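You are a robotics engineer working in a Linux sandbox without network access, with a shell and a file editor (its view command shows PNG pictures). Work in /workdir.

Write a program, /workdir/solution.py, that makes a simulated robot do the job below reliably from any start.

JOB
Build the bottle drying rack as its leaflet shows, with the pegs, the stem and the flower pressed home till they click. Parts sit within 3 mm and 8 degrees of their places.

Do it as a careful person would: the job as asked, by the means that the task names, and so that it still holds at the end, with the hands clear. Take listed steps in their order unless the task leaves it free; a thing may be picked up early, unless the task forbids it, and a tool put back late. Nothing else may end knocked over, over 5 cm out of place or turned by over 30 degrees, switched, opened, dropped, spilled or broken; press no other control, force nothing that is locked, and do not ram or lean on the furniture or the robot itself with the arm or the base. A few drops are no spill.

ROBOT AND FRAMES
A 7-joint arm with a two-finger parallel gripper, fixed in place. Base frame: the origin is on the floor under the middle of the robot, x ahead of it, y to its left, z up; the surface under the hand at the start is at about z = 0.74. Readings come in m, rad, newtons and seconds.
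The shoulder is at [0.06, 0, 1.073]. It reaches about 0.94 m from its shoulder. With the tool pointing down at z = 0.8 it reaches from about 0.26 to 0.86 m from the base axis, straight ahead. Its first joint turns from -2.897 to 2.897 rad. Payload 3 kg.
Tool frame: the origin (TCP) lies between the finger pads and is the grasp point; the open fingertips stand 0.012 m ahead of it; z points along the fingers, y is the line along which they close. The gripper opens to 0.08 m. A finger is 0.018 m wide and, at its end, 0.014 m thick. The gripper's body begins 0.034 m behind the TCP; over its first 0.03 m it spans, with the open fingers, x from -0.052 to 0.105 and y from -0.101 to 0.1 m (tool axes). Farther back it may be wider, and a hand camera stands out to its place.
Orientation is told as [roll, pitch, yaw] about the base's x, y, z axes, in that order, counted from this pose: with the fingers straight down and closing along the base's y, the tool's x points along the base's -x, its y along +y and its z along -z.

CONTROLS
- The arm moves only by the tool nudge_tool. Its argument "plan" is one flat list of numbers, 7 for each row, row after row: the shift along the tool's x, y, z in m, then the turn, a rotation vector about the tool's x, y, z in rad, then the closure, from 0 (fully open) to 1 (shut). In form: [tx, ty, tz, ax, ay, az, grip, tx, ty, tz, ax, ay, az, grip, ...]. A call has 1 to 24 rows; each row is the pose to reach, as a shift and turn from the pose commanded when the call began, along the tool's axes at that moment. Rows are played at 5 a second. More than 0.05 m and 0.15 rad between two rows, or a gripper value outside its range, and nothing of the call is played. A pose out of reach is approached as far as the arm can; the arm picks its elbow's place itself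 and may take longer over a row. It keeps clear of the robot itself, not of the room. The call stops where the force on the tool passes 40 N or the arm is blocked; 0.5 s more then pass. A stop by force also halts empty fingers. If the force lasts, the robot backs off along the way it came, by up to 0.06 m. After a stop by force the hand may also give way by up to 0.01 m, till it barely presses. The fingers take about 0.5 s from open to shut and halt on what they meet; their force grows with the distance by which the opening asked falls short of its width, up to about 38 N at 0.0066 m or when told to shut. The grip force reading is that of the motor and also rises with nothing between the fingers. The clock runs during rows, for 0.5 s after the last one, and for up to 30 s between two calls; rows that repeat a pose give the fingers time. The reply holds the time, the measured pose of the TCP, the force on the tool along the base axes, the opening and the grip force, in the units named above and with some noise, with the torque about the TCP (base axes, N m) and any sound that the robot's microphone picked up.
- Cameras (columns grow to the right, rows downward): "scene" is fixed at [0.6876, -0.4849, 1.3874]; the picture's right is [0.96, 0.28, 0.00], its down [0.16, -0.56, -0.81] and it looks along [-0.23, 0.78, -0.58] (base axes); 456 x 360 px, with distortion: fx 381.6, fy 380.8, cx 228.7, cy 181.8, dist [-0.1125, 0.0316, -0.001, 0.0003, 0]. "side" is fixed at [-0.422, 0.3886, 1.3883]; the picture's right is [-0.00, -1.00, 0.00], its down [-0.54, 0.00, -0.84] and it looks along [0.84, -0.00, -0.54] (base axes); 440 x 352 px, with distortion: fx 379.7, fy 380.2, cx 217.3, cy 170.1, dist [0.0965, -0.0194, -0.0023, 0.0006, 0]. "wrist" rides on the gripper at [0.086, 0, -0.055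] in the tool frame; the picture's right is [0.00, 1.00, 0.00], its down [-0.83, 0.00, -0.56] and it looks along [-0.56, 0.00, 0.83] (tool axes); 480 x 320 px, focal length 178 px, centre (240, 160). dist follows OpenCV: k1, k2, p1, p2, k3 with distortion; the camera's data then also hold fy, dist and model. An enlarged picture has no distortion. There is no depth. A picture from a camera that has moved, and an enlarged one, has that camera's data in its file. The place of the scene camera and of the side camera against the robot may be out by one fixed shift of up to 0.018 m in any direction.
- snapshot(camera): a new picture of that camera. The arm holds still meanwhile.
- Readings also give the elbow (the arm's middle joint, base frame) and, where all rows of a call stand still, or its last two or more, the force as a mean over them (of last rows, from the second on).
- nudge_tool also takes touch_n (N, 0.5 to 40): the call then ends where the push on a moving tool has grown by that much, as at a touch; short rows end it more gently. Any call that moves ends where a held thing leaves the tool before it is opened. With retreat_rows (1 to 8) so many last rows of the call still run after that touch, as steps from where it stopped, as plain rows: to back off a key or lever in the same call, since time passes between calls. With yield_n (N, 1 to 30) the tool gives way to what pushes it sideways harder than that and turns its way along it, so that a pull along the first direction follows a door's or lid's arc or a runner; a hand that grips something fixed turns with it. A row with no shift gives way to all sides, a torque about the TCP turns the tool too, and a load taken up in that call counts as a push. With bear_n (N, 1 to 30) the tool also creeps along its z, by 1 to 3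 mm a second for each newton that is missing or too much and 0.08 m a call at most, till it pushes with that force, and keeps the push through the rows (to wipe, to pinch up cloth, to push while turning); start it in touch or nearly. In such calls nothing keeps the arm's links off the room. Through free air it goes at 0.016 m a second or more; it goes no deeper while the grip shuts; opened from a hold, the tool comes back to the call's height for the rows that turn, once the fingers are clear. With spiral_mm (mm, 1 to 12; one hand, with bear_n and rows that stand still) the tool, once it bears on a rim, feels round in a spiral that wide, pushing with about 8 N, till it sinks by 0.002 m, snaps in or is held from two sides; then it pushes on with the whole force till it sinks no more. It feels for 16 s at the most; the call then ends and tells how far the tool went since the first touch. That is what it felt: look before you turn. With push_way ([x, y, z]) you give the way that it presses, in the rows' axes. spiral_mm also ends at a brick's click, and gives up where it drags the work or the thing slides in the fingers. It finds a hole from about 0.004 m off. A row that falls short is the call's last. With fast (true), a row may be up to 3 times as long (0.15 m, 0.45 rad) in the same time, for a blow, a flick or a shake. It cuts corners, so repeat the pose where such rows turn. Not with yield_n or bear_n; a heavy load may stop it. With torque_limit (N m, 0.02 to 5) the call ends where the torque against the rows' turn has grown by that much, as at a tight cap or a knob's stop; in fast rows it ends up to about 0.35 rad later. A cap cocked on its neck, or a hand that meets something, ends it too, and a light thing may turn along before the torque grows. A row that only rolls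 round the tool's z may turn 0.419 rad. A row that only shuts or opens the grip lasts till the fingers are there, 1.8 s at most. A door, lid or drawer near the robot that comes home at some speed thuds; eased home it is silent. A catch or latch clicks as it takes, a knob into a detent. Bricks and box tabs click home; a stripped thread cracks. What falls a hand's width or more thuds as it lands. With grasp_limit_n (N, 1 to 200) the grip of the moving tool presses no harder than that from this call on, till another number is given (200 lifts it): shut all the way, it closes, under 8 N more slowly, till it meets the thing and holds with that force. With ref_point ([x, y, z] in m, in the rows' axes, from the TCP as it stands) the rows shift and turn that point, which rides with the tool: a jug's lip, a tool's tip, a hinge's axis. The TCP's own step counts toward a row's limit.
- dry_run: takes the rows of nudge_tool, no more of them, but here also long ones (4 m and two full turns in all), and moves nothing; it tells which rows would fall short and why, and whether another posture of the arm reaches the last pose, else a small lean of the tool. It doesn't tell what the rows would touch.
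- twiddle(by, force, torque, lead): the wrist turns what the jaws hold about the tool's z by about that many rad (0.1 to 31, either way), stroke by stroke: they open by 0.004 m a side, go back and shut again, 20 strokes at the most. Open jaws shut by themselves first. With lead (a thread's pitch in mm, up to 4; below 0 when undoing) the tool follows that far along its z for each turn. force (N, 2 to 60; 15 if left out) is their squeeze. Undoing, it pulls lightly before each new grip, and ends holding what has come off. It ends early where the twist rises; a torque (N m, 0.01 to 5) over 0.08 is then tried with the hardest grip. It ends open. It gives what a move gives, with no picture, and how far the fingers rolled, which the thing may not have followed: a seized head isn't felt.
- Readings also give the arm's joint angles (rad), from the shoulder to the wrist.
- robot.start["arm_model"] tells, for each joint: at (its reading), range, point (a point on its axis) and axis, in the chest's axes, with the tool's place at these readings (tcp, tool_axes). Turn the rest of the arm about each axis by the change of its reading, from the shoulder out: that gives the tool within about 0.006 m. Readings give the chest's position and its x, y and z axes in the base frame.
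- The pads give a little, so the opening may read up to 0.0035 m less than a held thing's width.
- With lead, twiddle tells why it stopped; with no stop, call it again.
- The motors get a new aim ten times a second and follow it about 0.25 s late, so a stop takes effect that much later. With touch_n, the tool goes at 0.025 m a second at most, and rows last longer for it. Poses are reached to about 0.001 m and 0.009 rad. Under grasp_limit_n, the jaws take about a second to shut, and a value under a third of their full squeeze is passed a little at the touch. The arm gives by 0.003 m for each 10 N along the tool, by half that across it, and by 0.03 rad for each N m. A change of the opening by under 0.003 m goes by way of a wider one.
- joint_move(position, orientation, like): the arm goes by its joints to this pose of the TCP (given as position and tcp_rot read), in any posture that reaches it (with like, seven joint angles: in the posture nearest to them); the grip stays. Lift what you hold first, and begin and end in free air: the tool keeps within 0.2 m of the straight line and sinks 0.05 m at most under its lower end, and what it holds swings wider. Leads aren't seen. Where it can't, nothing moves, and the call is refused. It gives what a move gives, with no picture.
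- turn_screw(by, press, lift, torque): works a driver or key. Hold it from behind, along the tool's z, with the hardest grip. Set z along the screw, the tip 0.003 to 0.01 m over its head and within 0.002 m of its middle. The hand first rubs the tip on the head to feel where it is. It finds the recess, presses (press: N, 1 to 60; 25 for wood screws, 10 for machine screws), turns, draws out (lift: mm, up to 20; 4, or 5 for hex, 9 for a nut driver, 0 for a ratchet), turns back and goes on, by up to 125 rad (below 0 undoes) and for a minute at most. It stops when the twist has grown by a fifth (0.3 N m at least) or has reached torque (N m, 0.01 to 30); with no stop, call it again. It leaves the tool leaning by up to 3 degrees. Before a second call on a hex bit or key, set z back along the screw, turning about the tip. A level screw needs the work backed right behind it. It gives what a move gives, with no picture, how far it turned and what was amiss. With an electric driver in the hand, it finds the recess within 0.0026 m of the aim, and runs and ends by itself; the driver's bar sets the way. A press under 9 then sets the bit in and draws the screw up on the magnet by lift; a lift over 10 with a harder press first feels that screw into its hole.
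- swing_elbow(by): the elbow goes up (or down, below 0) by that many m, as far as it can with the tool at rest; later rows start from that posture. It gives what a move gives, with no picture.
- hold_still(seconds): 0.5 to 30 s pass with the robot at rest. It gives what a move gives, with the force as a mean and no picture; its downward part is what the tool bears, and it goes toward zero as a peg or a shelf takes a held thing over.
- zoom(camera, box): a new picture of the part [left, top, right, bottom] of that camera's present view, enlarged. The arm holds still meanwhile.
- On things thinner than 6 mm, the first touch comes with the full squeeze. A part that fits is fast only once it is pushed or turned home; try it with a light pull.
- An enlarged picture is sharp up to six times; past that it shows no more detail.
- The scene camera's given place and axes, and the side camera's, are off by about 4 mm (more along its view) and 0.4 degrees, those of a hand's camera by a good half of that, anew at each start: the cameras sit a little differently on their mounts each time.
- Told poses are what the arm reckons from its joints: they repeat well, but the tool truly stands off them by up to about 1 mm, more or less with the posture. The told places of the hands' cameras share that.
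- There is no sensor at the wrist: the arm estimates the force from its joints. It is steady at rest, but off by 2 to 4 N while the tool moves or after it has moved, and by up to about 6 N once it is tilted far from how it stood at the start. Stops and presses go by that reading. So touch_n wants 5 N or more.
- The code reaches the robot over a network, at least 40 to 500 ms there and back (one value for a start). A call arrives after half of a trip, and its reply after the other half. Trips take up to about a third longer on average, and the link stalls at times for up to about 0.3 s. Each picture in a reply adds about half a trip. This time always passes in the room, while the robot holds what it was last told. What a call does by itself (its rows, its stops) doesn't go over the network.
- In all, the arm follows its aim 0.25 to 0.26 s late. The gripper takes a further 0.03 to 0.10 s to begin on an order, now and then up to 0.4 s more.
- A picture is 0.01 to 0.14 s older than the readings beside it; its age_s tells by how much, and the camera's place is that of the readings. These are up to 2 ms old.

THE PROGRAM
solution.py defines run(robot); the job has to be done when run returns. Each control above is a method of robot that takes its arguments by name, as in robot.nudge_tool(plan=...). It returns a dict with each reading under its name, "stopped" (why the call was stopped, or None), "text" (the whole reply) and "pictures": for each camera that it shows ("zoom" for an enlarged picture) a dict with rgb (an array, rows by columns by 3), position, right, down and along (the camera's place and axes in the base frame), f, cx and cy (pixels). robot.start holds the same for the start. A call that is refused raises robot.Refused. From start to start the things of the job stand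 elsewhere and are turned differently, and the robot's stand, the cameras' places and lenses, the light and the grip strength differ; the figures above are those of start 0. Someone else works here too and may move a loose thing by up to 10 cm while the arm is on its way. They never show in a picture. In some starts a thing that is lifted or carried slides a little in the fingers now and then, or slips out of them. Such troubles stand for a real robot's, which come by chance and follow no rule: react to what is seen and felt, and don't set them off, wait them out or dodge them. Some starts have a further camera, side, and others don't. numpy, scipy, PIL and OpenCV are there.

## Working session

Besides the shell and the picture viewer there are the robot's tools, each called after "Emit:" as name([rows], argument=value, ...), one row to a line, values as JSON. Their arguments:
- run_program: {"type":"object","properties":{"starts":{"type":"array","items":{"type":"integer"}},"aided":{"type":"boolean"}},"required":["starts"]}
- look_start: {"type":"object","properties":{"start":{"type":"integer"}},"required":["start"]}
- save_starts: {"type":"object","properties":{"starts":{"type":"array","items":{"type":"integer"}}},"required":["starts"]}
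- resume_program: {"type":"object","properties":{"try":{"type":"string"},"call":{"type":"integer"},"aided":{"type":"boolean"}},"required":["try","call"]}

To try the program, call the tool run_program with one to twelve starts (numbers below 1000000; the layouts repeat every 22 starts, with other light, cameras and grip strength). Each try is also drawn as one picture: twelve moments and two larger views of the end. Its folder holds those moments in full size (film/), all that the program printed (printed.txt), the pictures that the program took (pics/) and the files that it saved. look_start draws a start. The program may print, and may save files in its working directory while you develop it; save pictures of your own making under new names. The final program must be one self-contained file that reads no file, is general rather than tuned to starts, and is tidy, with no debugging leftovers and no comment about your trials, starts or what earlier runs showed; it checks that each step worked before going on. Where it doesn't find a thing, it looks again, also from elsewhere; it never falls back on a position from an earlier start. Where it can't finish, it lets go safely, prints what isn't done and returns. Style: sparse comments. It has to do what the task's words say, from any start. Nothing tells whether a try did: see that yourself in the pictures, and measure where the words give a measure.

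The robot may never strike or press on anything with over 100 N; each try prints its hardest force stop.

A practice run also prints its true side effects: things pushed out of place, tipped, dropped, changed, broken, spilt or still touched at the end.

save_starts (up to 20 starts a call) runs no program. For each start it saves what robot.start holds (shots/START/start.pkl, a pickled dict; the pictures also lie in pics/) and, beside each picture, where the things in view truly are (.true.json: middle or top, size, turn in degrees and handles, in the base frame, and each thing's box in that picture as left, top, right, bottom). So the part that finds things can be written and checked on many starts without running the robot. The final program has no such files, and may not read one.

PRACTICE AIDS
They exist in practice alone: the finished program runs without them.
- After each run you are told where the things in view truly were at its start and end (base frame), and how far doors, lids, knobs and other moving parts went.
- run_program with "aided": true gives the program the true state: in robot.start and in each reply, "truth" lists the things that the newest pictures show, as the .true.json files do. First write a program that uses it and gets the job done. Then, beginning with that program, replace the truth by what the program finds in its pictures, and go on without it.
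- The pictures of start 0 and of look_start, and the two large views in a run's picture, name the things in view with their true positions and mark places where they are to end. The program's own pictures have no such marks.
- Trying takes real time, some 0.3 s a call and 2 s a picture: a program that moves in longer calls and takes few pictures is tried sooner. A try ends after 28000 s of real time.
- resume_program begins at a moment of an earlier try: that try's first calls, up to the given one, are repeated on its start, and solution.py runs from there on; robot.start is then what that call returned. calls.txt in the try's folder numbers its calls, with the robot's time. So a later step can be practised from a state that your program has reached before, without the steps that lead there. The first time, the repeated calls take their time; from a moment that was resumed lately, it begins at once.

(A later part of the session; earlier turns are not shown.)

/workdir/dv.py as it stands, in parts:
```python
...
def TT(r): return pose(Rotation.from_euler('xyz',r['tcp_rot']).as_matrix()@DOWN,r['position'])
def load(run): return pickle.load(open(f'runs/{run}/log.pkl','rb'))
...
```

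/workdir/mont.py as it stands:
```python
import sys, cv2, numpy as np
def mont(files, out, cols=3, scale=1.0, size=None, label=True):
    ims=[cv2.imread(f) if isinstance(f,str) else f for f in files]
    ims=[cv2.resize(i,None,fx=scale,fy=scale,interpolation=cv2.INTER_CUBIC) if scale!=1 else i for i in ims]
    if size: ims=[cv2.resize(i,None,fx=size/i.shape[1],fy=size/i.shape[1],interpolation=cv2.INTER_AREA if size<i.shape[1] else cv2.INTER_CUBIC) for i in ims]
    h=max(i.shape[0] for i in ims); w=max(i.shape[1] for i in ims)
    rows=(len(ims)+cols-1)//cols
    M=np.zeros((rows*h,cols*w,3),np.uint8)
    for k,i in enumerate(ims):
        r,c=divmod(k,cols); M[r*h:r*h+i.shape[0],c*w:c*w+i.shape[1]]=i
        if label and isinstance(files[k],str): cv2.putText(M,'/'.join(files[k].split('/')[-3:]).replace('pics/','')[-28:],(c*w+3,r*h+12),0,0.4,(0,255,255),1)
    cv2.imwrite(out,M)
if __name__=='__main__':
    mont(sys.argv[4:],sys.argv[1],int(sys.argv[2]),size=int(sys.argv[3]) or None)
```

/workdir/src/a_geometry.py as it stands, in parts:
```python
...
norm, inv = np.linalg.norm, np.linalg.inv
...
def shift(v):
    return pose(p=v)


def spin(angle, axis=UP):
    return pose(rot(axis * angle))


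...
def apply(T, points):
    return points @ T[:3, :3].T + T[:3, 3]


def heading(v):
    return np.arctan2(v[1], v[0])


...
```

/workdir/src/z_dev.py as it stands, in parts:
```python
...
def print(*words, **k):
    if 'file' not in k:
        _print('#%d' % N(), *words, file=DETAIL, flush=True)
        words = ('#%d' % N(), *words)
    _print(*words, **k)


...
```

```bash
cd /workdir && cat src/d_scene.py src/e_plan.py
```

```text
# ---------------------------------------------------------------- scene

class Seat:
    """A part's place on the base. It enters there at the height of the mouth."""

    def __init__(self, shape, at, foot, mouth, clicks=False):
        self.shape, self.local, self.depth, self.clicks = shape, shift(np.r_[at, foot]), mouth - foot, clicks
        self.on_stem = mouth > SOCKET_TOP
        self.filled = False

    def offset(self, base, T):
        """A part's pose against the nearest right one."""
        return max((inv(base @ self.local @ turn) @ T for turn in self.shape.symmetries()), key=np.trace)


def rack_seats():
    """In the order of the leaflet."""
    top = 0.209
    return ([Seat(HOOP, at, PLATE, SOCKET_TOP) for at in HOOP_SEATS] + [Seat(POT, POT_SEAT, PLATE, 0.029)]
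            + [Seat(shape, at, 0.021, SOCKET_TOP, True)
               for shape, seats in ((SHORT, SHORT_SEATS), (TALL, TALL_SEATS), (STEM, [STEM_SEAT])) for at in seats]
            + [Seat(shape, STEM_SEAT, foot, top, shape is FLOWER)
               for shape, foot in ((WIDE, 0.105), (SLEEVE, 0.131), (NARROW, 0.171), (FLOWER, 0.199))])


def polar(radius, azimuth, height, pitch=0.2):
    return pointing_down(circle(azimuth) * radius + UP * height, azimuth, pitch)


def best_fit(fits):
    return max(fits, key=lambda found: found[1], default=(None, 0))


class Scene:
    """Where the base, the parts and the obstacles are."""

    def __init__(self, arm):
        self.arm = arm
        self.seats = rack_seats()
        self.base = self.leaflet = None
        self.loose, self.doubt = [], joined([])
        self.shunned = []

    def built(self, base=None):
        base = self.base if base is None else base
        return [Thing(seat.shape, base @ seat.local) for seat in self.seats if seat.filled]

    def points(self, but=(), base=True):
        """The surfaces of all known things."""
        things = self.loose + self.built() + [self.leaflet] + [Thing(BASE, self.base)] * base
        return joined(thing.skin for thing in things if thing and thing not in but)

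    def view_from(self, tool, points=None):
        self.arm.unwind()
        self.arm.move(tool)
        return self.arm.look(points)

    def find_base(self, views):
        """Tells whether the views show the base, and takes over its place."""
        places = Volume(views, shift(X * 0.25), (1.2, 1.7)).scan(
            BASE, [raised(spin(a), TABLE) for a in BASE.turns(0.09)], 3)
        base, quality = best_fit(fit(BASE, T, views, [0.005, 0.005, 0.0003, 0.002, 0.002, 0.04], 0.008,
                                     joined(thing.skin for thing in self.built(T))) for _, T in places)
        if quality > 0.45:
            self.base = base
        return quality > 0.45

    def begin(self):
        self.arm.rise()
        first = heading(self.arm.tool[:3, 3])
        views = []
        for azimuth in [first] + sorted(np.arange(-2, 3) * 0.6, key=lambda a: abs(a - first / 2)):
            views.append(self.view_from(polar(0.5, azimuth, HIGH)))
            if len(views) > 1 and self.find_base(views):
                break
        else:
            raise Setback('the base is not to be seen')
        views = self.sweep()
        self.find_base(views)
        self.calibrate(views)
        self.take_stock(views)

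    def sweep(self, offset=0.):
        azimuth = heading(self.base[:3, 3]) + offset
        arcs = ([polar(0.5 + offset / 3, azimuth + a, HIGH) for a in np.linspace(-0.77, 0.77, 5)]
                + [polar(0.72 + offset / 5, azimuth + a, HIGH - 0.02) for a in np.linspace(0.58, -0.58, 4)])
        return [self.view_from(tool) for tool in arcs]

    def calibrate(self, views):
        """Circles over the base to learn how the camera sits on the hand."""
        centre, azimuth = self.base[:3, 3] * [1, 1, 0], heading(self.base[:3, 3])
        sockets = apply(self.base, BASE.inside[:, :3])
        self.arm.move(pointing_down(centre + UP * 1.1, azimuth - TURN / 4))
        postures = [(0.95, yaw, 0) for yaw in np.arange(-1, 3) * TURN / 4] + [(0.99, 0, 0.5), (0.99, 0, -0.2)]
        close = [self.view_from(pointing_down(centre + UP * z, azimuth + yaw, pitch), sockets)
                 for z, yaw, pitch in postures]
        self.base = calibrate(self.arm.camera, self.base, close + views[5:])
        if min(fit(BASE, self.base, [view], [0.0005] * 6, 0.002)[1] for view in close) < 0.45:
            self.arm.camera.mount = np.eye(4)
            raise Setback('the pictures of the base do not agree')
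        for view in views:
            view.paint()

    def survey(self, offset=0.):
        self.arm.rise()
        views = self.sweep(offset)
        self.find_base(views)
        self.take_stock(views)

    def circle_round(self, centre, points=None):
        """Three views of a place, from high enough to pass over everything."""
        self.arm.rise()
        yaws = heading(centre) + np.array([-1., 0, 1])
        reach = np.clip(norm(centre[:2]) - 0.3, 0.05, 0.15)
        return [self.view_from(pointing_down(centre * [1, 1, 0] - circle(yaw) * reach + UP * 1.08, yaw, 0.2), points)
                for yaw in yaws]

    def take_stock(self, views):
        volume = Volume(views, spin(heading(self.base[:3, 3])) @ shift(X * 0.56), (0.85, 1.5))
        places = volume.scan(LEAFLET, [raised(spin(a), TABLE) for a in np.arange(-0.9, 0.9, 0.06)], 2)
        T, quality = best_fit(fit(LEAFLET, T, views, [0.02, 0.02, 0.001, 0.002, 0.02, 0.06], 0.02) for _, T in places)
        if quality > 0.3:
            self.leaflet = Thing(LEAFLET, T)
        self.map_table(volume)
        self.loose = []
        shapes = list(dict.fromkeys(seat.shape for seat in self.seats if not seat.filled))
        for shape in shapes:
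            self.find_standing(shape, volume)
        for shape in shapes:
            if self.missing(shape):
                self.find_fallen(shape, volume)

    def missing(self, shape):
        return (sum(seat.shape is shape and not seat.filled for seat in self.seats)
                - sum(thing.shape is shape for thing in self.loose))

    def map_table(self, volume):
        """Parts are sought on the table; what borders it, except in front, may be a wall."""
        table = volume.table()
        outline = apply(inv(volume.plane(0)) @ self.base, corners(box((-0.18, 0.18), (-0.12, 0.12), (0, 0))))
        cv2.fillConvexPoly(table, cv2.convexHull(np.int32(outline[:, :2])), 1)
        volume.allowed = cv2.dilate(table, disc(4))
        lattice = np.zeros_like(table)
        lattice[::5, ::5] = 1
        bare = volume.places(table & lattice)
        beyond = volume.places(cv2.dilate(table, disc(45)) & (1 - table) & lattice)
        back = max(circle(np.arange(0, TURN, 0.02)), key=lambda way: np.quantile(bare @ way, 0.005))
        beyond = beyond[beyond @ back > np.quantile(bare @ back, 0.005) + 0.03]
        if self.leaflet:
            x, y, _ = apply(inv(self.leaflet.pose), beyond).T
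            beyond = beyond[(x < -0.03) | (abs(y) > 0.24)]
        self.doubt = joined(beyond + UP * z for z in (0.81, 0.84, 0.87))

    def find_standing(self, shape, volume):
        wanted, found = self.missing(shape), []
        for score, T in volume.scan(shape, [raised(spin(a), TABLE + 0.003) for a in shape.turns(0.2)], wanted + 3):
            if score < 0.25 or any(norm(thing.middle - apply(T, shape.middle)) < 0.02 for thing in self.built()):
                continue
            starts = [T @ spin(a) for a in shape.turns(0.4)] if shape is FLOWER else [T]
            T, quality = best_fit(fit(shape, start, volume.views, [0.004, 0.004, 0.003, 0.06, 0.06, 0.2], 0.005)
                                  for start in starts)
            found.append((score * quality, Thing(shape, T)))
        found.sort(key=lambda pair: -pair[0])
        self.loose += [thing for merit, thing in found[:wanted] if merit > 0.22]

    def known(self):
        sockets = apply(self.base, BASE.skin[BASE.skin[:, 2] > PLATE])
        return np.r_[self.points([self.leaflet], base=False), sockets]

    def find_fallen(self, shape, whole):
        """Seeks the part in any attitude where the known things leave its colour unexplained."""
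        volume = Volume([view.without(self.known()) for view in whole.views], whole.centre, whole.size)
        volume.allowed = whole.allowed
        places = volume.scan(shape, shape.attitudes((0.1, 0.8, TURN / 4, TURN / 2), 0.26, [0.008]), 12)
        visited = []
        for _, T in places:
            middle = apply(T, shape.middle)
            if self.missing(shape) and len(visited) < 4 and all(norm(middle - other) > 0.06 for other in visited):
                visited.append(middle)
                self.examine(shape, middle)

    def examine(self, shape, middle):
        around = middle + circle(np.arange(8) * TURN / 8) * (0.035 + 0.6 * shape.height)
        views = [view.without(self.known()) for view in self.circle_round(middle, around)]
        attitudes = shape.attitudes((0.1, 0.4, 0.75, 1.1, 1.35, TURN / 4, 1.9, 2.5, TURN / 2), 0.16, [0.002, 0.02])
        places = Volume(views, shift(middle), (0.3, 0.3)).scan(shape, attitudes, 8)
        T, quality = best_fit(locate(shape, T, views, [0.003, 0.003, 0.003, 0.06, 0.06, 0.06],
                                     pivot=shift(apply(T, shape.middle))) for _, T in places)
        if quality > 0.5:
            self.loose.append(Thing(shape, T))

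    def check(self, view, centre):
        """Makes sure that the loose parts around the centre are still where they were."""
        for thing in self.loose:
            if norm(thing.middle[:2] - centre[:2]) < 0.25 and presence(thing, view, self.points([thing])) < 0.3:
                raise Setback(f'the {thing.shape.name} has been moved')


# ---------------------------------------------------------------- planning

# Where each part can be taken: point, yaw of the tool, line that the pads touch, width, slack at each finger, cost.
HOLDS = {
    HOOP: [((0, 0, 0.073), TURN / 4, Y, 0.008, 0.009, 0), ((0, 0, 0.052), 0, UP, 0.074, 0.003, 0.8),
           ((0, 0.033, 0.05), 0, UP, 0.008, 0.007, 0.9), ((0, -0.033, 0.05), 0, UP, 0.008, 0.007, 0.9)],
    POT: [((0, 0, 0.066), 0, UP, 0.054, 0.012, 0), ((0, 0, 0.075), 0, UP, 0.054, 0.012, 0.1)],
    SHORT: [((0, 0, 0.065), 0, UP, 0.0124, 0.009, 0), ((0, 0, 0.048), 0, UP, 0.0124, 0.007, 0.15)],
    TALL: [((0, 0, 0.11), 0, UP, 0.0124, 0.009, 0), ((0, 0, 0.085), 0, UP, 0.0124, 0.007, 0.15)],
    STEM: [((0, 0, 0.174), 0, UP, 0.0116, 0.009, 0), ((0, 0, 0.148), 0, UP, 0.0116, 0.007, 0.15),
           ((0, 0, 0.11), 0, UP, 0.0116, 0.007, 0.2)],
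    WIDE: [((0, 0, 0.029), 0, UP, 0.025, 0.006, 0), ((0.031, 0.031, 0.036), TURN / 8, UP, 0.007, 0.009, 2)],
    SLEEVE: [((0, 0, 0.034), 0, UP, 0.021, 0.008, 0), ((0, 0, 0.026), 0, UP, 0.021, 0.008, 0.15)],
    NARROW: [((0, 0, 0.029), 0, UP, 0.025, 0.005, 0)],
    FLOWER: [((0, 0, 0.016), side * TURN / 4, Y, 0.04, 0.009, 0) for side in (1, -1)]}
APPROACH = 0.034


class Grasp:
    """The tool's pose in a part's frame. A lying part is taken with the pads' corners, by the tool standing off."""

    def __init__(self, shape, hold, pitch, standoff):
        point, yaw, self.along, self.width, slack, cost = hold
        self.point = np.array(point)
        self.local = pointing_down(self.point + circle(yaw) * np.sign(pitch) * standoff, yaw, pitch)
        self.opening, self.loosened = min(self.width + 2 * slack, WIDEST), min(self.width + 0.01, WIDEST)
        own = apply(inv(self.local), shape.skin)
        self.fits = (box_distance(hand_boxes(self.opening), own).min() > 0.001
                     and box_distance(hand_boxes(self.width + 0.006), own).min() > -0.0005)
        self.cost = cost + 0.6 * min(abs(pitch), 0.8) ** 2 + 0.1 * abs(pitch) + 30 * standoff

    def contact(self, T):
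        """The frame in which the part at this pose is touched: x along the line of contact, y across the pads."""
        across = np.cross(self.local[:3, 1], self.along)
        return T @ pose(np.c_[self.along, self.local[:3, 1], -across], self.point)

    def clamped(self, T, middle):
        """The part's pose in the tool frame once the pads have centred and squared it."""
        point, along = apply(T, self.point), T[:3, :3] @ self.along
        square = rot(np.cross(along, unit(along * [1, 0, 1])))
        return pose(square, [point[0], middle, point[2]]) @ shift(-point) @ T


@functools.cache
def grasps(shape):
    tilts = ([(pitch, 0) for pitch in (0.15, 0.3, 0.42, 0.55, 0.68)]
             + list(itertools.product((0.8, 0.95, 1.1, 1.25), (0, 0.007, 0.01, 0.0125))))
    options = [Grasp(shape, hold, sign * pitch, standoff) for hold in HOLDS[shape]
               for sign, (pitch, standoff) in [(1, (0, 0)), *itertools.product((1, -1), tilts)]]
    return sorted((grasp for grasp in options if grasp.fits), key=lambda grasp: grasp.cost)


def lowest(tool, boxes):
    return apply(tool, joined(map(corners, boxes)))[:, 2].min()


def room(tool, opening, points):
    """The gaps around the fingers, and around the rest of the hand and the wrist."""
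    boxes, rods = hand_boxes(opening), links(tool)
    q = apply(inv(tool), points)
    q = q[(abs(q - [0.03, 0, -0.06]) < [0.12, 0.14, 0.13]).all(1)]
    bottom = min(min(rod.a[2], rod.b[2]) - rod.radius for rod in rods)
    high = points[points[:, 2] > bottom - 0.04]
    floor = min(bottom, lowest(tool, boxes[6:])) - TABLE - 0.004
    return (box_distance(boxes[:6], q).min(initial=1),
            min(box_distance(boxes[6:], q).min(initial=floor), *[rod.distance(high).min(initial=1) for rod in rods]))


class Site:
    """The surroundings of a place where the hand has to work while it sees a target."""

    def __init__(self, scene, target, but=(), floor=TABLE):
        self.target, self.floor, self.shunned = target, floor, scene.shunned
        self.points = near(scene.points(but), target[0], 0.4)
        self.doubt = near(scene.doubt, target[0], 0.3)
        self.screens = near(scene.points(but, base=False), target[0], 0.16)

    def cost(self, tool, opening, lift):
        tilt, yaw = posture(tool)
        if abs(yaw) > 2.65 or norm(tilt) > 1.3 or lowest(tool, hand_boxes(opening)[:6]) < self.floor:
            return np.inf
        reach, fold = max(norm(stretch(T)) for T in (tool, raised(tool, 0.12))), norm(stretch(tool)[:2])
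        if reach > FARTHEST or fold < NEAREST:
            return np.inf
        gaps = [room(T, opening, self.points) for T in [tool, backed(tool, APPROACH)][:1 + (norm(tilt) > 0.35)]]
        gap = (np.array(gaps) * [2.5, 1]).min()
        if gap < 0.001:
            return np.inf
        eye = (raised(tool, lift) @ MOUNT)[:3, 3]
        blind = np.mean([Rod(eye, point, 0.004).distance(self.screens).min(initial=1) < 0 for point in self.target])
        walls = (box_distance(hand_boxes(opening), apply(inv(tool), self.doubt)) < 0.018).sum()
        tried = sum(np.exp(-norm((tool - T)[:3] * [1.5, 1.5, 1.5, 25]) ** 2) for T in self.shunned)
        return (np.exp(-gap / 0.008) + 0.3 * blind + 0.5 * walls / (walls + 5) + 0.001 * walls + tried
                + 0.1 * ramp(abs(yaw), 2.2, 2.65) + 0.2 * ramp(max(reach - FARTHEST, NEAREST - fold), -0.03, 0)
                + 0.5 * ramp(norm(tilt), 0.7, 1.3) + 0.01 * abs(yaw + TURN / 8))


def picking(thing, site, grasp):
    """The best of the part's equal turns to take it in, as (cost, pose)."""
    return min(((site.cost(T @ grasp.local, grasp.opening, APPROACH), T)
                for T in thing.pose @ np.array(thing.shape.symmetries())), key=lambda option: option[0])


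def fall(seat, held):
    """How far above its seat a part has to be let go, so that the stem stays clear of the hand."""
    axis = np.linspace(-UP * 0.05, UP * (seat.depth - 0.004), 40)
    for height in np.arange(0, seat.depth - 0.012, 0.002) if seat.on_stem else []:
        if box_distance(hand_boxes(0.03)[6:], apply(held, axis - UP * height)).min() > 0.009:
            return height
    return max(seat.depth - 0.012, 0) * seat.on_stem


def placing(scene, seat, held, opening):
    """The best turn to put a part in its seat in, as (cost, pose in the base's frame)."""
    home = scene.base @ seat.local
    site = Site(scene, apply(home, circle(np.arange(6) * TURN / 6) * 0.008 + UP * seat.depth))
    if seat.on_stem:
        site.points, site.screens = (points[norm(points[:, :2] - home[:2, 3], axis=1) > 0.011]
                                     for points in (site.points, site.screens))
    height = fall(seat, held)
    return min(((site.cost(raised(home @ turn, height) @ inv(held), opening, seat.depth + 0.012 - height),
                 seat.local @ turn) for turn in seat.shape.symmetries()), key=lambda option: option[0])


def pick_site(scene, thing):
    target = apply(thing.pose, np.outer([0.5, 0.2, 0.9], UP * thing.shape.height))
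    return Site(scene, target, [thing], max(thing.skin[:, 2].min() - 0.001, TABLE))


def choose(scene, seat, things, later):
    """The part and the grasp that suit the seat best, as (thing, its pose, grasp); later(grasp) adds its cost."""
    best, choice = np.inf, None
    sites = [pick_site(scene, thing) for thing in things]
    for grasp in grasps(seat.shape):
        if grasp.cost >= best:
            break
        for thing, site in zip(things, sites):
            cost, T = picking(thing, site, grasp)
            if cost + grasp.cost < best:
                cost += grasp.cost + later(grasp)
                if cost < best:
                    best, choice = cost, (thing, T, grasp)
    return choice


def headroom(scene, start, goal, opening, held):
    """The least height at which the hand and its load get from over the start to over the goal."""
    points = np.r_[scene.points(), scene.doubt]
    height = max(start[2, 3], goal[2, 3])

    def blocked(tool, around):
        if held:
            skin, load = held.shape.skin, tool @ held.pose
            gap = box_distance([[skin.min(0), skin.max(0)]], apply(inv(load), around)).min(initial=1)
            if min(gap, apply(load, skin)[:, 2].min() - TABLE - 0.015) < 0.016:
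                return True
        return min(room(tool, opening, around)) < 0.016 or norm(stretch(tool)) < NEAREST

    for tool in [start] + line(start, goal, 0.02):
        around = near(points, tool[:3, 3], 0.4)
        while height < HIGH + 0.1 and blocked(raised(tool, height - tool[2, 3]), around):
            height += 0.008
    return height
```

```bash
cd /workdir && cat src/f_task.py src/z_dev.py
```

```text
# ---------------------------------------------------------------- task

ATTEMPTS = 8


def askew(offset, shape):
    """Whether a part's pose against its seat is too far off."""
    turn = abs(heading(offset[:3, 0])) * bool(shape.fold)
    return norm(offset[:3, 3]) > 0.004 or lean(offset) > 0.055 or turn > 0.1


class Builder:
    """`held` is the part in the fingers, with its pose in the tool frame."""

    def __init__(self, robot):
        self.arm = Arm(robot)
        self.scene = Scene(self.arm)
        self.held = self.grasp = self.origin = None
        self.pads, self.offered = 0., False

    def travel(self, goal):
        """Goes over everything to the goal."""
        arm = self.arm
        arm.unwind()
        height = headroom(self.scene, arm.aim, goal, max(arm.width, arm.opening), self.held)
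        arm.move(*[raised(T, height - T[2, 3]) for T in (arm.aim, goal)], goal)

    def pick(self, seat):
        """Fallen parts go first, since they may lie in the way."""
        scene = self.scene
        things = [thing for thing in scene.loose if thing.shape is seat.shape]
        later = functools.cache(lambda grasp: placing(scene, seat, inv(grasp.local), grasp.loosened)[0])
        choice = (choose(scene, seat, [thing for thing in things if lean(thing.pose) > 0.5], later)
                  or choose(scene, seat, things, later))
        if not choice:
            raise Setback(f'no {seat.shape.name} is within reach')
        self.take(*choice)
        self.arm.lift(0.03, 0.01)

    def take(self, thing, T, grasp):
        arm, scene, shape = self.arm, self.scene, thing.shape
        thing.pose = T
        blockers = near(scene.points([thing]), thing.middle, 0.2)

        def tool_at(distance):
            return backed(thing.pose @ grasp.local @ shift(-Y * self.pads), distance)

        def see(views):
            spread = [0.002, 0.002, 0.0015, 0.03, 0.03, 0.06 * bool(shape.fold)]
            found, quality = locate(shape, thing.pose, views, spread, blockers, thing.pose)
            if quality < 0.45 or norm(apply(found, grasp.point) - apply(T, grasp.point)) > 0.02:
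                raise Setback(f'the {shape.name} is not where it was')
            thing.pose = found

        arm.opening = grasp.opening
        self.travel(raised(tool_at(APPROACH), 0.06))
        first = arm.look()
        scene.check(first, thing.middle)
        see([first])
        arm.move(tool_at(APPROACH + 0.002), step=0.02)
        second = arm.look(thing.skin)
        see([second])
        see([first, second])
        arm.move(tool_at(APPROACH))
        scene.shunned.append(tool_at(0))
        left = arm.feel(arm.aim[:3, 2] * APPROACH, 10, 0.004)
        low = lowest(tool_at(0), hand_boxes(grasp.opening)) < thing.skin[:, 2].min() + 0.003
        if left > 0.005 * low:
            raise Setback(f'the hand met something at the {shape.name}')
        if low and not left and lean(thing.pose) > 0.5:
            arm.feel(-UP * 0.006, 6, 0.001)
        arm.grip(0)
        if abs(arm.width + 0.001 - grasp.width) > 0.0035:
            raise Setback(f'the grasp missed the {shape.name}')
        scene.shunned.pop()
        scene.loose.remove(thing)
        self.held = Thing(shape, grasp.clamped(inv(arm.tool) @ thing.pose, self.pads))
        self.grasp, self.origin = grasp, thing.pose

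    def see_held(self, view, blockers=()):
        held, tool = self.held, self.arm.tool
        T, quality = locate(held.shape, tool @ held.pose, [view], [0.001, 0.0007, 0.001, 0.025, 0.025, 0.005],
                            blockers, self.grasp.contact(tool @ held.pose), free=[1, 0, 1, 1, 1, 0])
        if quality < 0.4:
            raise Setback(f'the {held.shape.name} is not in the hand as it should be')
        held.pose = inv(tool) @ T
        self.pads += 0.3 * (np.clip(apply(held.pose, self.grasp.point)[1], -0.002, 0.002) - self.pads)

    def blockers(self, at):
        load = [apply(self.arm.tool, self.held.skin)] if self.held else []
        return joined([near(self.scene.points(base=False), at, 0.3), *load])

    def see_base(self, view, at, reach):
        scene = self.scene
        spread = np.array([0.6, 0.6, 0.1, 0.4, 0.4, 3]) * reach
        base, quality = fit(BASE, scene.base, [view], spread, reach, self.blockers(at), shift(at))
        if 0 < quality < 0.4:
            raise Setback('the base is not where it was')
        scene.base = base

    def see_stem(self, view, top):
        scene = self.scene
        stem = next(thing for thing in scene.built() if thing.shape is STEM)
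        blockers = self.blockers(top)
        blockers = blockers[STEM.distance(apply(inv(stem.pose), blockers)) > 0.002]
        T, quality = fit(STEM, stem.pose, [view], np.array([0.001, 0.001, 0.0004, 0.002, 0.002, 0]), 0.002,
                         blockers, shift(top))
        if 0 < quality < 0.3:
            raise Setback('the stem is not where it was')
        scene.base = shift(apply(T @ inv(stem.pose), top) - top) @ scene.base

    def install(self, seat):
        arm, scene, held = self.arm, self.scene, self.held
        cost, local = placing(scene, seat, held.pose, self.grasp.loosened)
        if cost == np.inf:
            raise Setback(f'the {seat.shape.name} cannot be put in as it is held')

        def tool_at(height):
            return raised(scene.base @ local, height) @ inv(held.pose)

        def mouth():
            return apply(scene.base @ local, UP * seat.depth)

        self.travel(tool_at(seat.depth + 0.04))
        self.offered = True
        view = arm.look()
        self.see_base(view, mouth(), 0.004)
        self.see_held(view)
        gap, play = (0.022, 0.001) if seat.on_stem else (0.012, 0.002)
        for aside in play * np.array([0, 0, 1, -1, 2, -2]):
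            arm.move(tool_at(seat.depth + gap), step=0.015)
            around = mouth() - UP * 0.02 * seat.on_stem + circle(np.arange(8) * TURN / 8) * 0.045
            view = arm.look(np.r_[apply(arm.tool, held.skin), around])
            if seat.on_stem:
                self.see_stem(view, mouth())
            else:
                self.see_base(view, mouth(), 0.002)
            self.see_held(view, near(scene.points(base=False), mouth(), 0.15))
            arm.move(shift(unit(arm.aim[:3, 0] * [1, 1, 0]) * aside) @ tool_at(seat.depth + 0.004), step=0.01)
            if self.push_home(seat, (scene.base @ local)[2, 3]):
                return self.release(seat)
            arm.lift(0.008, 0.004)
        raise Setback(f'the {seat.shape.name} does not go in')

    def push_home(self, seat, level):
        """Tells whether the part went in; level is the height of its foot when it is home."""
        arm = self.arm

        def height():
            return (arm.tool @ self.held.pose)[2, 3] - level

        arm.clicked = False
        arm.feel(-UP * min(height() + 0.002, 0.019), 8)
        note('entered', round(height(), 4), 'of', round(seat.depth, 4), arm.clicked, arm.reading['ft_force'])
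        if height() > seat.depth - 0.004:
            return False
        way = height() - fall(seat, self.held.pose)
        if way > 0.001 and not seat.clicks:
            arm.feel(-UP * (way + 0.001), 10, 0.004 if seat.on_stem else 0.002)
            note('slid', round(height(), 4), arm.reading['ft_force'])
        for force in (18, 25, 30):
            if seat.clicks and not arm.clicked:
                arm.feel(-UP * (max(height(), 0) + force / 2500), force)
                note('pressed', round(height(), 4), arm.clicked, arm.reading['ft_force'])
        return arm.clicked or not seat.clicks or height() < 0.001

    def release(self, seat):
        arm = self.arm
        if arm.push > 6:
            arm.lift((arm.push - 3) / 3000)
        if seat.shape is HOOP and self.grasp.along is Y:
            self.wedge(seat)
        elif seat.shape is HOOP:
            foot = self.scene.base @ seat.local
            arm.move(foot @ spin(-0.04, Y) @ inv(foot) @ arm.aim)
        self.let_go()

    def wedge(self, seat):
        """A hoop tips in its sockets unless it is twisted against their walls, which the loosened fingers do softly."""
        arm, home = self.arm, self.scene.base @ seat.local
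        upright, self.held = arm.aim, None
        for _ in range(5):
            arm.grip(self.grasp.width + 0.002)
            arm.play(line(arm.aim, home @ spin(0.165) @ inv(home) @ upright))
            arm.opening = self.grasp.loosened
            arm.play(line(arm.aim, upright) + [upright])
            T = self.inspect(seat, [arm.look(apply(home, HOOP.skin))])
            if T is None or lean(inv(home) @ T) < 0.036:
                return
            upright = shift(-home[:3, 0] * 0.0004 * np.sign(T[:3, 2] @ home[:3, 0])) @ upright
            arm.move(upright)

    def let_go(self):
        arm, self.held = self.arm, None
        if arm.opening < self.grasp.loosened:
            arm.grip(self.grasp.loosened)
        clear = backed(arm.aim, 0.025)
        arm.move(clear, raised(clear, 0.025), step=0.015)

    def inspect(self, seat, views, least=0.35):
        """The pose of the part in its seat, or None if it is not there."""
        scene, home = self.scene, self.scene.base @ seat.local
        others = [thing for thing in scene.built() if norm(thing.pose - home) > 1e-6]
        blockers = joined(thing.skin for thing in others + scene.loose + [Thing(BASE, scene.base)])
        spread = [0.001, 0.001, 0.0015, 0.05, 0.05, 0.05 * bool(seat.shape.fold)]
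        T, quality = locate(seat.shape, home, views, spread, near(blockers, home[:3, 3], 0.2), home)
        note('inspected', seat.shape.name, round(quality, 2), six(seat.offset(scene.base, T)))
        return T if quality > least and norm(seat.offset(scene.base, T)[:3, 3]) < 0.007 else None

    def straighten(self, seat, T):
        """Grips a part that stands in its seat and sets it right."""
        scene, thing = self.scene, Thing(seat.shape, T)
        scene.loose.append(thing)
        choice = choose(scene, seat, [thing], lambda grasp: 0)
        if not choice:
            raise Setback(f'the {seat.shape.name} cannot be reached in its seat')
        self.take(*choice)
        T = self.arm.tool @ self.held.pose
        home = T @ inv(seat.offset(scene.base, T))
        self.arm.move(raised(home, max(T[2, 3] - home[2, 3], 0)) @ inv(self.held.pose))
        if not self.push_home(seat, home[2, 3]):
            raise Setback(f'the {seat.shape.name} does not go in')
        self.release(seat)

    def confirm(self, seat):
        """A part that does not click is looked at once the fingers have left it."""
        for _ in range(4 * (not seat.clicks)):
            T = self.inspect(seat, [self.arm.look(apply(self.scene.base @ seat.local, seat.shape.skin))])
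            if T is None:
                raise Setback(f'the {seat.shape.name} is not in its seat')
            if not askew(seat.offset(self.scene.base, T), seat.shape):
                return
            self.straighten(seat, T)
        if not seat.clicks:
            raise Setback(f'the {seat.shape.name} does not stay straight')

    def put_back(self):
        self.travel(raised(self.origin, 0.035) @ inv(self.held.pose))
        self.arm.feel(-UP * 0.037, 7)
        self.let_go()

    def back_off(self):
        arm = self.arm
        if self.held and arm.width < self.grasp.width / 2:
            self.held = None
        if not self.held:
            arm.grip(max(arm.opening, arm.width + 0.01))
            arm.move(backed(arm.aim, 0.02), step=0.01)

    def regroup(self, seat, attempt):
        """Finds out afresh how things stand; returns the pose of the part if it is in its seat."""
        scene = self.scene
        self.back_off()
        if self.held and attempt % 3 == 0:
            self.put_back()
        home = Thing(seat.shape, scene.base @ seat.local)
        if self.held:
            scene.find_base(scene.circle_round(home.middle))
            return None
        if self.offered:
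            seated = self.inspect(seat, scene.circle_round(home.middle, home.surroundings), 0.5)
            if seated is not None:
                return seated
        scene.survey()

    def fill(self, seat):
        self.offered = seat.filled
        seat.filled = False
        for attempt in range(self.offered, ATTEMPTS):
            try:
                seated = self.regroup(seat, attempt) if attempt else None
                if seated is not None:
                    self.straighten(seat, seated)
                else:
                    if not self.held:
                        self.pick(seat)
                    self.install(seat)
                self.confirm(seat)
                seat.filled = True
                return
            except Setback as setback:
                print(f'{seat.shape.name}: {setback}')
        raise Setback(f'the {seat.shape.name} could not be fitted')

    def review(self):
        """The hoops and the pot stand loose, and may have shifted since they were put in."""
        scene = self.scene
        loose = [seat for seat in scene.seats if not seat.clicks and not seat.on_stem]
        points = joined(apply(scene.base @ seat.local, seat.shape.skin) for seat in loose)
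        for _ in range(3):
            views = scene.circle_round(points.mean(0), points)
            scene.base = locate(BASE, scene.base, views, [0.001, 0.001, 0.0003, 0.002, 0.002, 0.01],
                                scene.points(base=False))[0]
            poses = [(seat, self.inspect(seat, views)) for seat in loose]
            amiss = [seat for seat, T in poses if T is None or askew(seat.offset(scene.base, T), seat.shape)]
            if not amiss:
                return
            for seat in amiss:
                self.fill(seat)

    def build(self):
        for attempt in range(4):
            try:
                self.scene.begin()
                break
            except Setback as setback:
                print(setback)
        else:
            raise Setback('the table could not be surveyed')
        for seat in self.scene.seats:
            self.fill(seat)
        self.review()

    def withdraw(self):
        for step in (self.back_off, lambda: self.held and self.put_back(), self.arm.rise):
            try:
                step()
            except Setback as setback:
                print(setback)


def run(robot):
    builder = Builder(robot)
    try:
        builder.build()
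        print('The rack is built.')
    except Setback as setback:
        left = [seat.shape.name for seat in builder.scene.seats if not seat.filled]
        print(f'Stopped: {setback}. Not fitted: {", ".join(left) or "nothing, but the last check is not done"}.')
        builder.withdraw()


# ---- development logging (not part of the final program)
import pickle, time, os, traceback
np.set_printoptions(precision=4, suppress=True, linewidth=200)
_run, _fit, _choose, _headroom = run, fit, choose, headroom
LOG, FITS, SPENT, STATES = [], [], {}, {}
RESUME, ONLY, BASECALL, HOOK = None, None, 0, None
SHAPES = {s.name: s for s in (HOOP, POT, SHORT, TALL, STEM, WIDE, SLEEVE, NARROW, FLOWER)}
DETAIL = open('detail.txt', 'w')


def six(T):
    return np.r_[T[:3, 3] * 1e3, np.degrees(rotvec(T[:3, :3]))].round(1)


def N():
    return BASECALL + len(LOG) - 1


def say(*words):
    print('#%d' % N(), *words, file=DETAIL, flush=True)


def note(*words):
    say('  ', *words)


_print = print
MAXSET, MAXT, NSET = 4, 800, [0]


class Enough(BaseException):
    pass


def print(*words, **k):
    if 'file' not in k:
        _print('#%d' % N(), *words, file=DETAIL, flush=True)
        words = ('#%d' % N(), *words)
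    _print(*words, **k)


_Setback_init = Setback.__init__


def _counted(self, *a):
    _Setback_init(self, *a)
    NSET[0] += 1
    if NSET[0] > MAXSET:
        raise Enough(*a)


Setback.__init__ = _counted


class Spy:
    def __init__(self, robot):
        self.robot, self.start, self.Refused = robot, robot.start, robot.Refused
        LOG.append(('start', {}, robot.start))

    def __getattr__(self, name):
        def call(**k):
            t0 = time.time()
            r = getattr(self.robot, name)(**k)
            SPENT[name] = SPENT.get(name, 0) + time.time() - t0
            LOG.append((name, k, r))
            if r.get('t', 0) > MAXT:
                raise Enough('time')
            if r.get('stopped') or r.get('heard'):
                say('     t=%s' % r.get('t'), name, (r.get('stopped') or '').replace('the force on the tool changed by as much as was asked', 'touch')[:90], '| heard', r.get('heard'), r.get('position'), r.get('ft_force'), r.get('grip_width'))
            return r
        return call


def overlay(view, shape, T, T0, text):
    z = 2
    im = cv2.resize(np.uint8(view.rgb[..., ::-1] * (.75 + .25 * view.clear[..., None])), None, fx=z, fy=z, interpolation=cv2.INTER_CUBIC)
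    P = shape.outline(apply(inv(T), view.frame[:3, 3]))[0]
    for u in view.project(apply(T, P))[0]:
        if abs(u).max() < 3000:
            cv2.circle(im, tuple(np.round((u + .5) * z - .5).astype(int).tolist()), 1, (255, 0, 0), -1)
    cv2.putText(im, text, (5, 40), 0, .7, (0, 0, 255), 2)
    return im


def fit(shape, T, views, spread, reach, blockers=(), pivot=None):
    T2, q = _fit(shape, T, views, spread, reach, blockers, pivot)
    if len(views) < 5:
        at = T[:3, 3] if pivot is None or shape not in (BASE, STEM) else pivot[:3, 3]
        D = T2 @ inv(T); R = views[-1].tool[:3, :3]
        n = len(FITS); FITS.append(0)
        say('     fit%03d %s q %.2f reach %.3f d(tool) %s mm rot %s deg z %.4f' % (n, shape.name, q, reach, np.round(R.T @ (apply(D, at) - at) * 1e3, 1), np.round(np.degrees(R.T @ rotvec(D[:3, :3])), 1), T2[2, 3]))
        os.makedirs('fits', exist_ok=True)
        cv2.imwrite('fits/%03d.jpg' % n, overlay(views[-1], shape, T2, T, '%03d %s %.2f' % (n, shape.name, q)), [1, 75])
    return T2, q


def choose(scene, seat, things, later):
    t0 = time.time()
    choice = _choose(scene, seat, things, later)
    if choice:
        thing, T, grasp = choice
        tool = T @ grasp.local
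        say(seat.shape.name, 'at', T[:3, 3], 'lean %.0f' % np.degrees(lean(T)), 'wrist %.2f tilt %.2f stretch %.3f room %s grasp %s %.2f later %.2f' % (posture(tool)[1], norm(posture(tool)[0]), norm(stretch(tool)), np.round(room(tool, grasp.opening, scene.points([thing])), 4), grasp.point, grasp.cost, later(grasp)), '%.1fs' % (time.time() - t0))
    return choice


def state(b):
    s, c = b.scene, b.arm.camera
    return copy.deepcopy(dict(cam=(c.f, c.size, c.mount, c.grey), base=s.base, leaflet=s.leaflet and s.leaflet.pose, doubt=s.doubt,
        loose=[(t.shape.name, t.pose) for t in s.loose], filled=[x.filled for x in s.seats], pads=b.pads, opening=b.arm.opening, aim=b.arm.aim,
        held=b.held and (b.held.shape.name, b.held.pose, b.grasp.local, b.origin)))


def restore(b, S):
    s, c = b.scene, b.arm.camera
    c.f, c.size, c.mount, c.grey = S['cam']
    s.base, s.doubt, b.pads, b.arm.opening, b.arm.aim = S['base'], S['doubt'], S['pads'], S['opening'], S['aim']
    s.leaflet = None if S['leaflet'] is None else Thing(LEAFLET, S['leaflet'])
    s.loose = [Thing(SHAPES[n], T) for n, T in S['loose']]
    for x, f in zip(s.seats, S['filled']):
        x.filled = f
    if S['held']:
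        n, T, local, b.origin = S['held']
        b.held = Thing(SHAPES[n], T)
        b.grasp = min(grasps(SHAPES[n]), key=lambda g: norm(g.local - local))


def marking(name):
    inner = getattr(Builder, name)

    def outer(self, *a):
        STATES[N()] = (name, state(self))
        say('STATE', name, getattr(a[0], 'shape', LEAFLET).name if a else '')
        pickle.dump(STATES, open('states.pkl', 'wb'))
        if HOOK:
            HOOK(self, name, *a)
        return inner(self, *a)
    setattr(Builder, name, outer)


for _name in ('pick', 'install', 'regroup', 'review'):
    marking(_name)


def run(robot):
    global BASECALL
    t0 = time.time()
    try:
        spy = Spy(robot)
        if RESUME:
            BASECALL = RESUME[1]
            name, S = pickle.load(open(f'/workdir/runs/{RESUME[0]}/states.pkl', 'rb'))[RESUME[1]]
            spy.start = dict(robot.start, pictures={'wrist': dict(f=1, rgb=np.zeros((2, 2, 3)))})
            b = Builder(spy)
            restore(b, S)
            if name == 'regroup':
                b.regroup(next(x for i, x in enumerate(b.scene.seats) if not x.filled and not (ONLY and i not in ONLY)), 1)
        else:
            b = Builder(spy)
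        if not RESUME:
            b.scene.begin()
        for i, seat in enumerate(b.scene.seats):
            if not seat.filled and not (ONLY and i not in ONLY):
                b.fill(seat)
        if not ONLY:
            b.review()
        print('built')
    except Enough as e:
        print('ENOUGH', e)
    except Exception:
        print(traceback.format_exc()[-600:])
    finally:
        print('calls', len(LOG), 'real %.0f s' % (time.time() - t0), 'sim', [r['t'] for n, k, r in LOG if 't' in r][-1], {k: round(v) for k, v in SPENT.items()})
        pickle.dump(LOG, open('log.pkl', 'wb'))
```

```bash
cd /workdir && cat dv.py | head -60; cat sh2.sh; cat t_trace.py; ls runs | tail -12; ./sh2.sh 020_start23 124 146 170
```

```text
import pickle,glob,numpy as np,cv2
from mont import mont
np.set_printoptions(precision=4,suppress=True,linewidth=200)
def survey(s):
    return pickle.load(open(sorted(glob.glob(f'runs/01[3-5]_start{s}/survey.pkl'))[-1],'rb'))
import core
from core import *
def sviews(s,cam):
    S=survey(s); return {k:[View(cam,p,T,w) for t,p,T,w in S['log'] if t==k] for k in('near','far','spin','tilt')},S['truth']
def draw(view,items,z=2):
    im=cv2.resize(np.uint8(view.rgb[...,::-1]*(.75+.25*view.clear[...,None])),None,fx=z,fy=z,interpolation=cv2.INTER_CUBIC)
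    for shape,T in items:
        P=shape.outline(apply(inv(T),view.frame[:3,3]))[0]
        for u in view.project(apply(T,P))[0]:
            if abs(u).max()<3000: cv2.circle(im,tuple(np.round((u+.5)*z-.5).astype(int).tolist()),1,(255,0,0),-1)
    return im
NAMES={'plate hoop':HOOP,'wide branch ring':WIDE,'narrow branch ring':NARROW,'spacer sleeve':SLEEVE,'spoon pot':POT,'short bottle peg':SHORT,'tall bottle peg':TALL,'drying rack base':BASE}
def cviews(s):
    cam=Camera(); cam.mount,cam.grey,B=pickle.load(open('calib.pkl','rb'))[s]
    V,truth=sviews(s,cam); return V['near']+V['far'],B,truth
def cmap(v):
    im=v.colours@np.array([[200,80,255],[0,200,0],[0,220,255],[255,255,255]],np.float32)+v.bare[...,None]*np.array([90,40,0])
    return np.uint8(np.clip(im,0,255))
def TT(r): return pose(Rotation.from_euler('xyz',r['tcp_rot']).as_matrix()@DOWN,r['position'])
def load(run): return pickle.load(open(f'runs/{run}/log.pkl','rb'))
def logviews(L,cam,only=None):
    out={}; last=L[0][2]
    for i,(n,k,r) in enumerate(L):
        if 'position' in r: last=r
        if n in('snapshot','zoom') and k['camera']=='wrist' and (only is None or i in only):
            out[i]=View(cam,list(r['pictures'].values())[0],TT(last),last['grip_width'])
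    return out
def tbase(L):
    b=[t for t in L[0][2]['truth'] if 'base' in t['name']][0]; return shift(np.r_[b['centre'][:2],.74])@spin(np.radians(b['yaw']))
def six(T): return np.r_[T[:3,3]*1e3,rotvec(T[:3,:3])*1e3].round(1)
#!/bin/bash
awk -v a=$2 -v b=$3 '{n=substr($1,2)+0; if (n>=a && n<=b) print}' runs/$1/detail.txt | grep -v STATE | sed 's/nudge_tool stopped in row/row/;s/touch; the commanded pose now lies on the row.s line, as far along as t./touch/;s/  */ /g' | cut -c1-${4:-140}
import sys; sys.path.insert(0,'/workdir')
from dv import *
L=load(sys.argv[1]); last=None; t=0; B=None; st={}
for i,(n,k,r) in enumerate(L):
    t=r.get('t',t)
    if 'snap' in str(r.get('heard')): print('   snap',i,t)
    for x in r.get('truth',[]):
        if 'base' in x['name']: B=shift(np.r_[x['centre'][:2],.74])@spin(np.radians(x['yaw']))
    if B is None: continue
    for x in r.get('truth',[]):
        if 'hoop' in x['name'] and abs(x['centre'][2]-.797)<.002:
            p=apply(inv(B),np.array(x['centre'])); j=int(round((-p[0]-.0165)/.03))
            if 0<=j<5: st[j]=x['tilt']
    s=str(sorted(st.items()))
    if s!=last: print(i,t,s,np.round(B[:2,3],3)); last=s
017_start4
017_start7
018_start4
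019_start4
020_start22
020_start23
020_start25
020_start26
020_start27
020_start28
020_start30
020_start31
#128 fit048 base q 0.81 reach 0.004 d(tool) [-0. -0. -0.] mm rot [ 0. -0. 0.] deg z 0.7398
#128 fit049 hoop q 0.78 reach 0.003 d(tool) [-1.4 -5.3 -0.3] mm rot [ 4.2 -0.8 -0.1] deg z 0.8130
#130 fit050 base q 0.82 reach 0.002 d(tool) [0.1 0. 0.1] mm rot [ 0. -0. -0.1] deg z 0.7397
#130 fit051 hoop q 0.73 reach 0.003 d(tool) [ 0.3 -0.3 -0.4] mm rot [ 0.2 0.2 -0. ] deg z 0.7847
#132 entered -0.002 of 0.0132 False [0.9, 1.8, 2.3]
#136 fit052 hoop q 0.76 reach 0.003 d(tool) [ 0. -0.3 0.5] mm rot [ 4.2 -0.1 -0.4] deg z 0.7588
#136 inspected hoop 0.76 [ 0.3 -0.1 -0.5 0.1 -4.2 0.5]
#141 fit053 hoop q 0.79 reach 0.003 d(tool) [ 0.2 -0.1 0.7] mm rot [-0.3 0.4 -0.9] deg z 0.7586
#141 inspected hoop 0.79 [ 0. -0.2 -0.7 -0.3 0.3 1. ]
#143 fit054 hoop q 0.82 reach 0.003 d(tool) [0.2 0. 0.8] mm rot [-0.5 -0.6 -1.3] deg z 0.7585
#143 inspected hoop 0.82 [-0.1 -0.3 -0.8 0.7 0.5 1.2]
#143 pot at [ 0.5971 -0.439 0.7452] lean 1 wrist -1.16 tilt 0.01 stretch 0.612 room [0.0431 0.0205] grasp [0. 0. 0.066] 0.00 later 0.02 0.8s
#145 fit055 pot q 0.73 reach 0.003 d(tool) [-0.1 -0.1 1.6] mm rot [-0.5 -0.2 -0. ] deg z 0.7436
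```

```bash
cd /workdir && cat > t_hoop.py <<'E'
import sys; sys.path.insert(0,'/workdir')
from dv import *
L=load(sys.argv[1]); lo,hi=int(sys.argv[2]),int(sys.argv[3])
B=None
for i,(n,k,r) in enumerate(L[:hi+1]):
    for x in r.get('truth',[]):
        if 'base' in x['name']: B=shift(np.r_[x['centre'][:2],.74])@spin(np.radians(x['yaw']))
    if i<lo or n!='nudge_tool': continue
    T=inv(B)@TT(r); hs=[]
    for x in r.get('truth',[]):
        if 'hoop' in x['name'] and abs(x['centre'][2]-.797)<.004:
            p=apply(inv(B),np.array(x['centre'])); hs.append((round(p[0]*1e3),x['tilt']))
    print(i,r['t'],np.round(T[:3,3]*1e3,1),'yaw %.1f'%np.degrees(heading(T[:3,0])),'y',np.round(T[:3,1],2),'w',r['grip_width'],r['grip_force'],r['ft_force'],r['wrist_torque'][2],sorted(hs)[:3])
E
python3 t_hoop.py 020_start23 129 142; python3 t_hoop.py 020_start28 131 146; grep -i -m3 -A3 hoop runs/020_start23/*.txt | head -0; python3 - <<'E'
import sys; sys.path.insert(0,'/workdir')
from dv import *
L=load('020_start23'); print([x for x in L[139][2]['truth'] if 'hoop' in x['name']][:2]); print(L[139][2]['text'][:400])
E
```

```text
129 240.1 [-134.   -48.5  117.5] yaw -89.7 y [-1.   -0.    0.07] w 0.0065 43.4 [1.1, -0.8, 2.5] 0.14 [(-105, 0), (-75, 0), (-45, 0)]
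131 241.9 [-134.5  -49.1  109.2] yaw -89.7 y [-1.   -0.    0.07] w 0.0065 43.6 [0.5, -0.2, 2.7] 0.15 [(-105, 0), (-75, 0), (-45, 0)]
132 244.9 [-134.7  -48.9   90.1] yaw -89.7 y [-1.   -0.    0.07] w 0.0065 42.4 [0.9, 1.8, 2.3] 0.17 [(-135, 0), (-105, 0), (-75, 0)]
133 246.6 [-134.7  -48.9   90.2] yaw -89.7 y [-1.   -0.    0.07] w 0.0103 0.0 [1.2, 1.9, 1.1] 0.14 [(-135, 1), (-105, 0), (-75, 0)]
134 248.4 [-134.4  -49.4   90.1] yaw -80.5 y [-0.98 -0.16  0.07] w 0.0103 3.8 [-0.7, 0.1, 3.0] -0.01 [(-135, 0), (-105, 0), (-75, 0)]
135 249.9 [-134.3  -49.4   90.2] yaw -89.6 y [-1.   -0.01  0.07] w 0.0182 0.1 [-0.7, -0.1, 2.9] 0.03 [(-137, 4), (-105, 0), (-75, 0)]
137 251.7 [-134.3  -49.4   90.1] yaw -89.6 y [-1.   -0.01  0.07] w 0.0182 0.1 [-0.1, -0.1, 2.4] 0.04 [(-137, 4), (-105, 0), (-75, 0)]
138 253.1 [-134.3  -49.4   90.1] yaw -89.6 y [-1.   -0.01  0.07] w 0.0103 0.1 [0.5, -0.3, 2.8] 0.04 [(-135, 1), (-105, 0), (-75, 0)]
139 255.1 [-134.3  -49.4   90.1] yaw -80.5 y [-0.98 -0.16  0.08] w 0.0103 2.9 [0.2, 1.0, 2.0] 0.01 [(-134, 0), (-100, 8), (-75, 0)]
140 256.6 [-134.   -49.5   90.4] yaw -89.9 y [-1.   -0.    0.08] w 0.0182 0.1 [1.2, 0.8, 1.4] 0.02 [(-134, 0), (-100, 8), (-75, 0)]
142 259.2 [-131.7  -49.5  140.1] yaw -89.9 y [-1.   -0.    0.08] w 0.0182 0.1 [-0.3, 0.2, 2.6] -0.11 [(-134, 0), (-100, 8), (-75, 0)]
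131 224.1 [-397.2 -136.2   75.7] yaw 94.0 y [ 1.    0.07 -0.06] w 0.0262 0.0 [-0.3, -1.5, 0.0] 0.13 [(-106, 2), (-75, 0), (-45, 1)]
132 225.2 [-397.3 -136.2   75.9] yaw 94.0 y [ 1.    0.07 -0.06] w 0.007 37.2 [-0.5, -0.7, 0.0] 0.12 [(-106, 2), (-75, 0), (-45, 1)]
133 226.7 [-397.1 -136.   106.3] yaw 93.9 y [ 1.    0.07 -0.06] w 0.007 36.6 [-1.4, 0.4, -3.1] 0.01 [(-106, 2), (-75, 0), (-45, 1)]
134 232.3 [-205.6  -71.9  144.7] yaw -40.2 y [-0.65 -0.76  0.  ] w 0.007 37.0 [-0.9, -0.2, -1.9] 0.03 [(-106, 2), (-75, 0), (-45, 1)]
135 234.6 [-135.1  -48.1  144.8] yaw -89.9 y [-1. -0. -0.] w 0.007 37.3 [0.8, 1.9, -2.0] 0.07 [(-106, 2), (-75, 0), (-45, 1)]
137 236.2 [-135.4  -48.2  117.5] yaw -90.4 y [-1.    0.01  0.03] w 0.007 36.8 [-0.6, -0.1, -0.4] 0.08 [(-106, 2), (-75, 0), (-45, 1)]
139 237.5 [-135.3  -47.6  109.5] yaw -90.5 y [-1.    0.01  0.03] w 0.007 37.4 [-1.5, -0.9, 0.1] 0.01 [(-106, 2), (-75, 0), (-45, 1)]
140 240.2 [-135.6  -47.2   92.5] yaw -90.5 y [-1.    0.01  0.03] w 0.007 36.2 [0.0, -2.1, 6.6] -0.02 [(-135, 2), (-106, 2), (-75, 0)]
141 241.1 [-135.2  -47.4   92.6] yaw -90.4 y [-1.    0.01  0.03] w 0.007 37.3 [0.5, -1.2, 3.6] -0.01 [(-135, 2), (-106, 2), (-75, 0)]
142 242.6 [-134.9  -47.3   91.3] yaw -90.4 y [-1.    0.01  0.03] w 0.0099 0.0 [-0.1, -2.0, 0.9] 0.03 [(-135, 1), (-101, 8), (-75, 0)]
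143 243.7 [-135.5  -48.    91.6] yaw -80.8 y [-0.99 -0.16  0.03] w 0.0102 2.1 [-0.7, 0.0, 1.3] -0.04 [(-135, 0), (-101, 8), (-75, 0)]
144 244.9 [-135.1  -47.6   91.8] yaw -90.1 y [-1.    0.    0.03] w 0.0182 0.0 [0.4, 1.3, 1.3] -0.04 [(-132, 5), (-101, 8), (-75, 0)]
146 246.4 [-135.1  -47.5   91.8] yaw -90.0 y [-1.   -0.    0.03] w 0.0182 0.1 [0.5, 1.5, 1.5] -0.04 [(-132, 5), (-101, 8), (-75, 0)]
[{'name': 'plate hoop', 'centre': [0.507, 0.133, 0.798], 'size': [0.008, 0.076, 0.077], 'yaw': -92.0, 'tilt': 0, 'foot_top_z': [0.759, 0.836]}, {'name': 'plate hoop', 'centre': [0.505, 0.099, 0.797], 'size': [0.008, 0.076, 0.077], 'yaw': -94.0, 'tilt': 8, 'foot_top_z': [0.758, 0.836]}]
t: 255.1
position: [0.5071, 0.1334, 0.8301]
tcp_rot: [0.077, 0.016, 0.096]
ft_force: [0.2, 1.0, 2.0]
wrist_torque: [-0.1, 0.08, 0.01]
grip_width: 0.0103
grip_force: 2.9
joint angles: [0.351, 0.243, -0.058, 2.503, 0.236, 0.408, -0.016]
elbow: [0.208, 0.0489, 1.3599]
joints allow a turn about the tool's z of: [2.618, -4.538]
chest position: [-0.0001, -0.0, 1.0729]
chest axes: [[1.0, 0.0, 0.0], [0.0,
```

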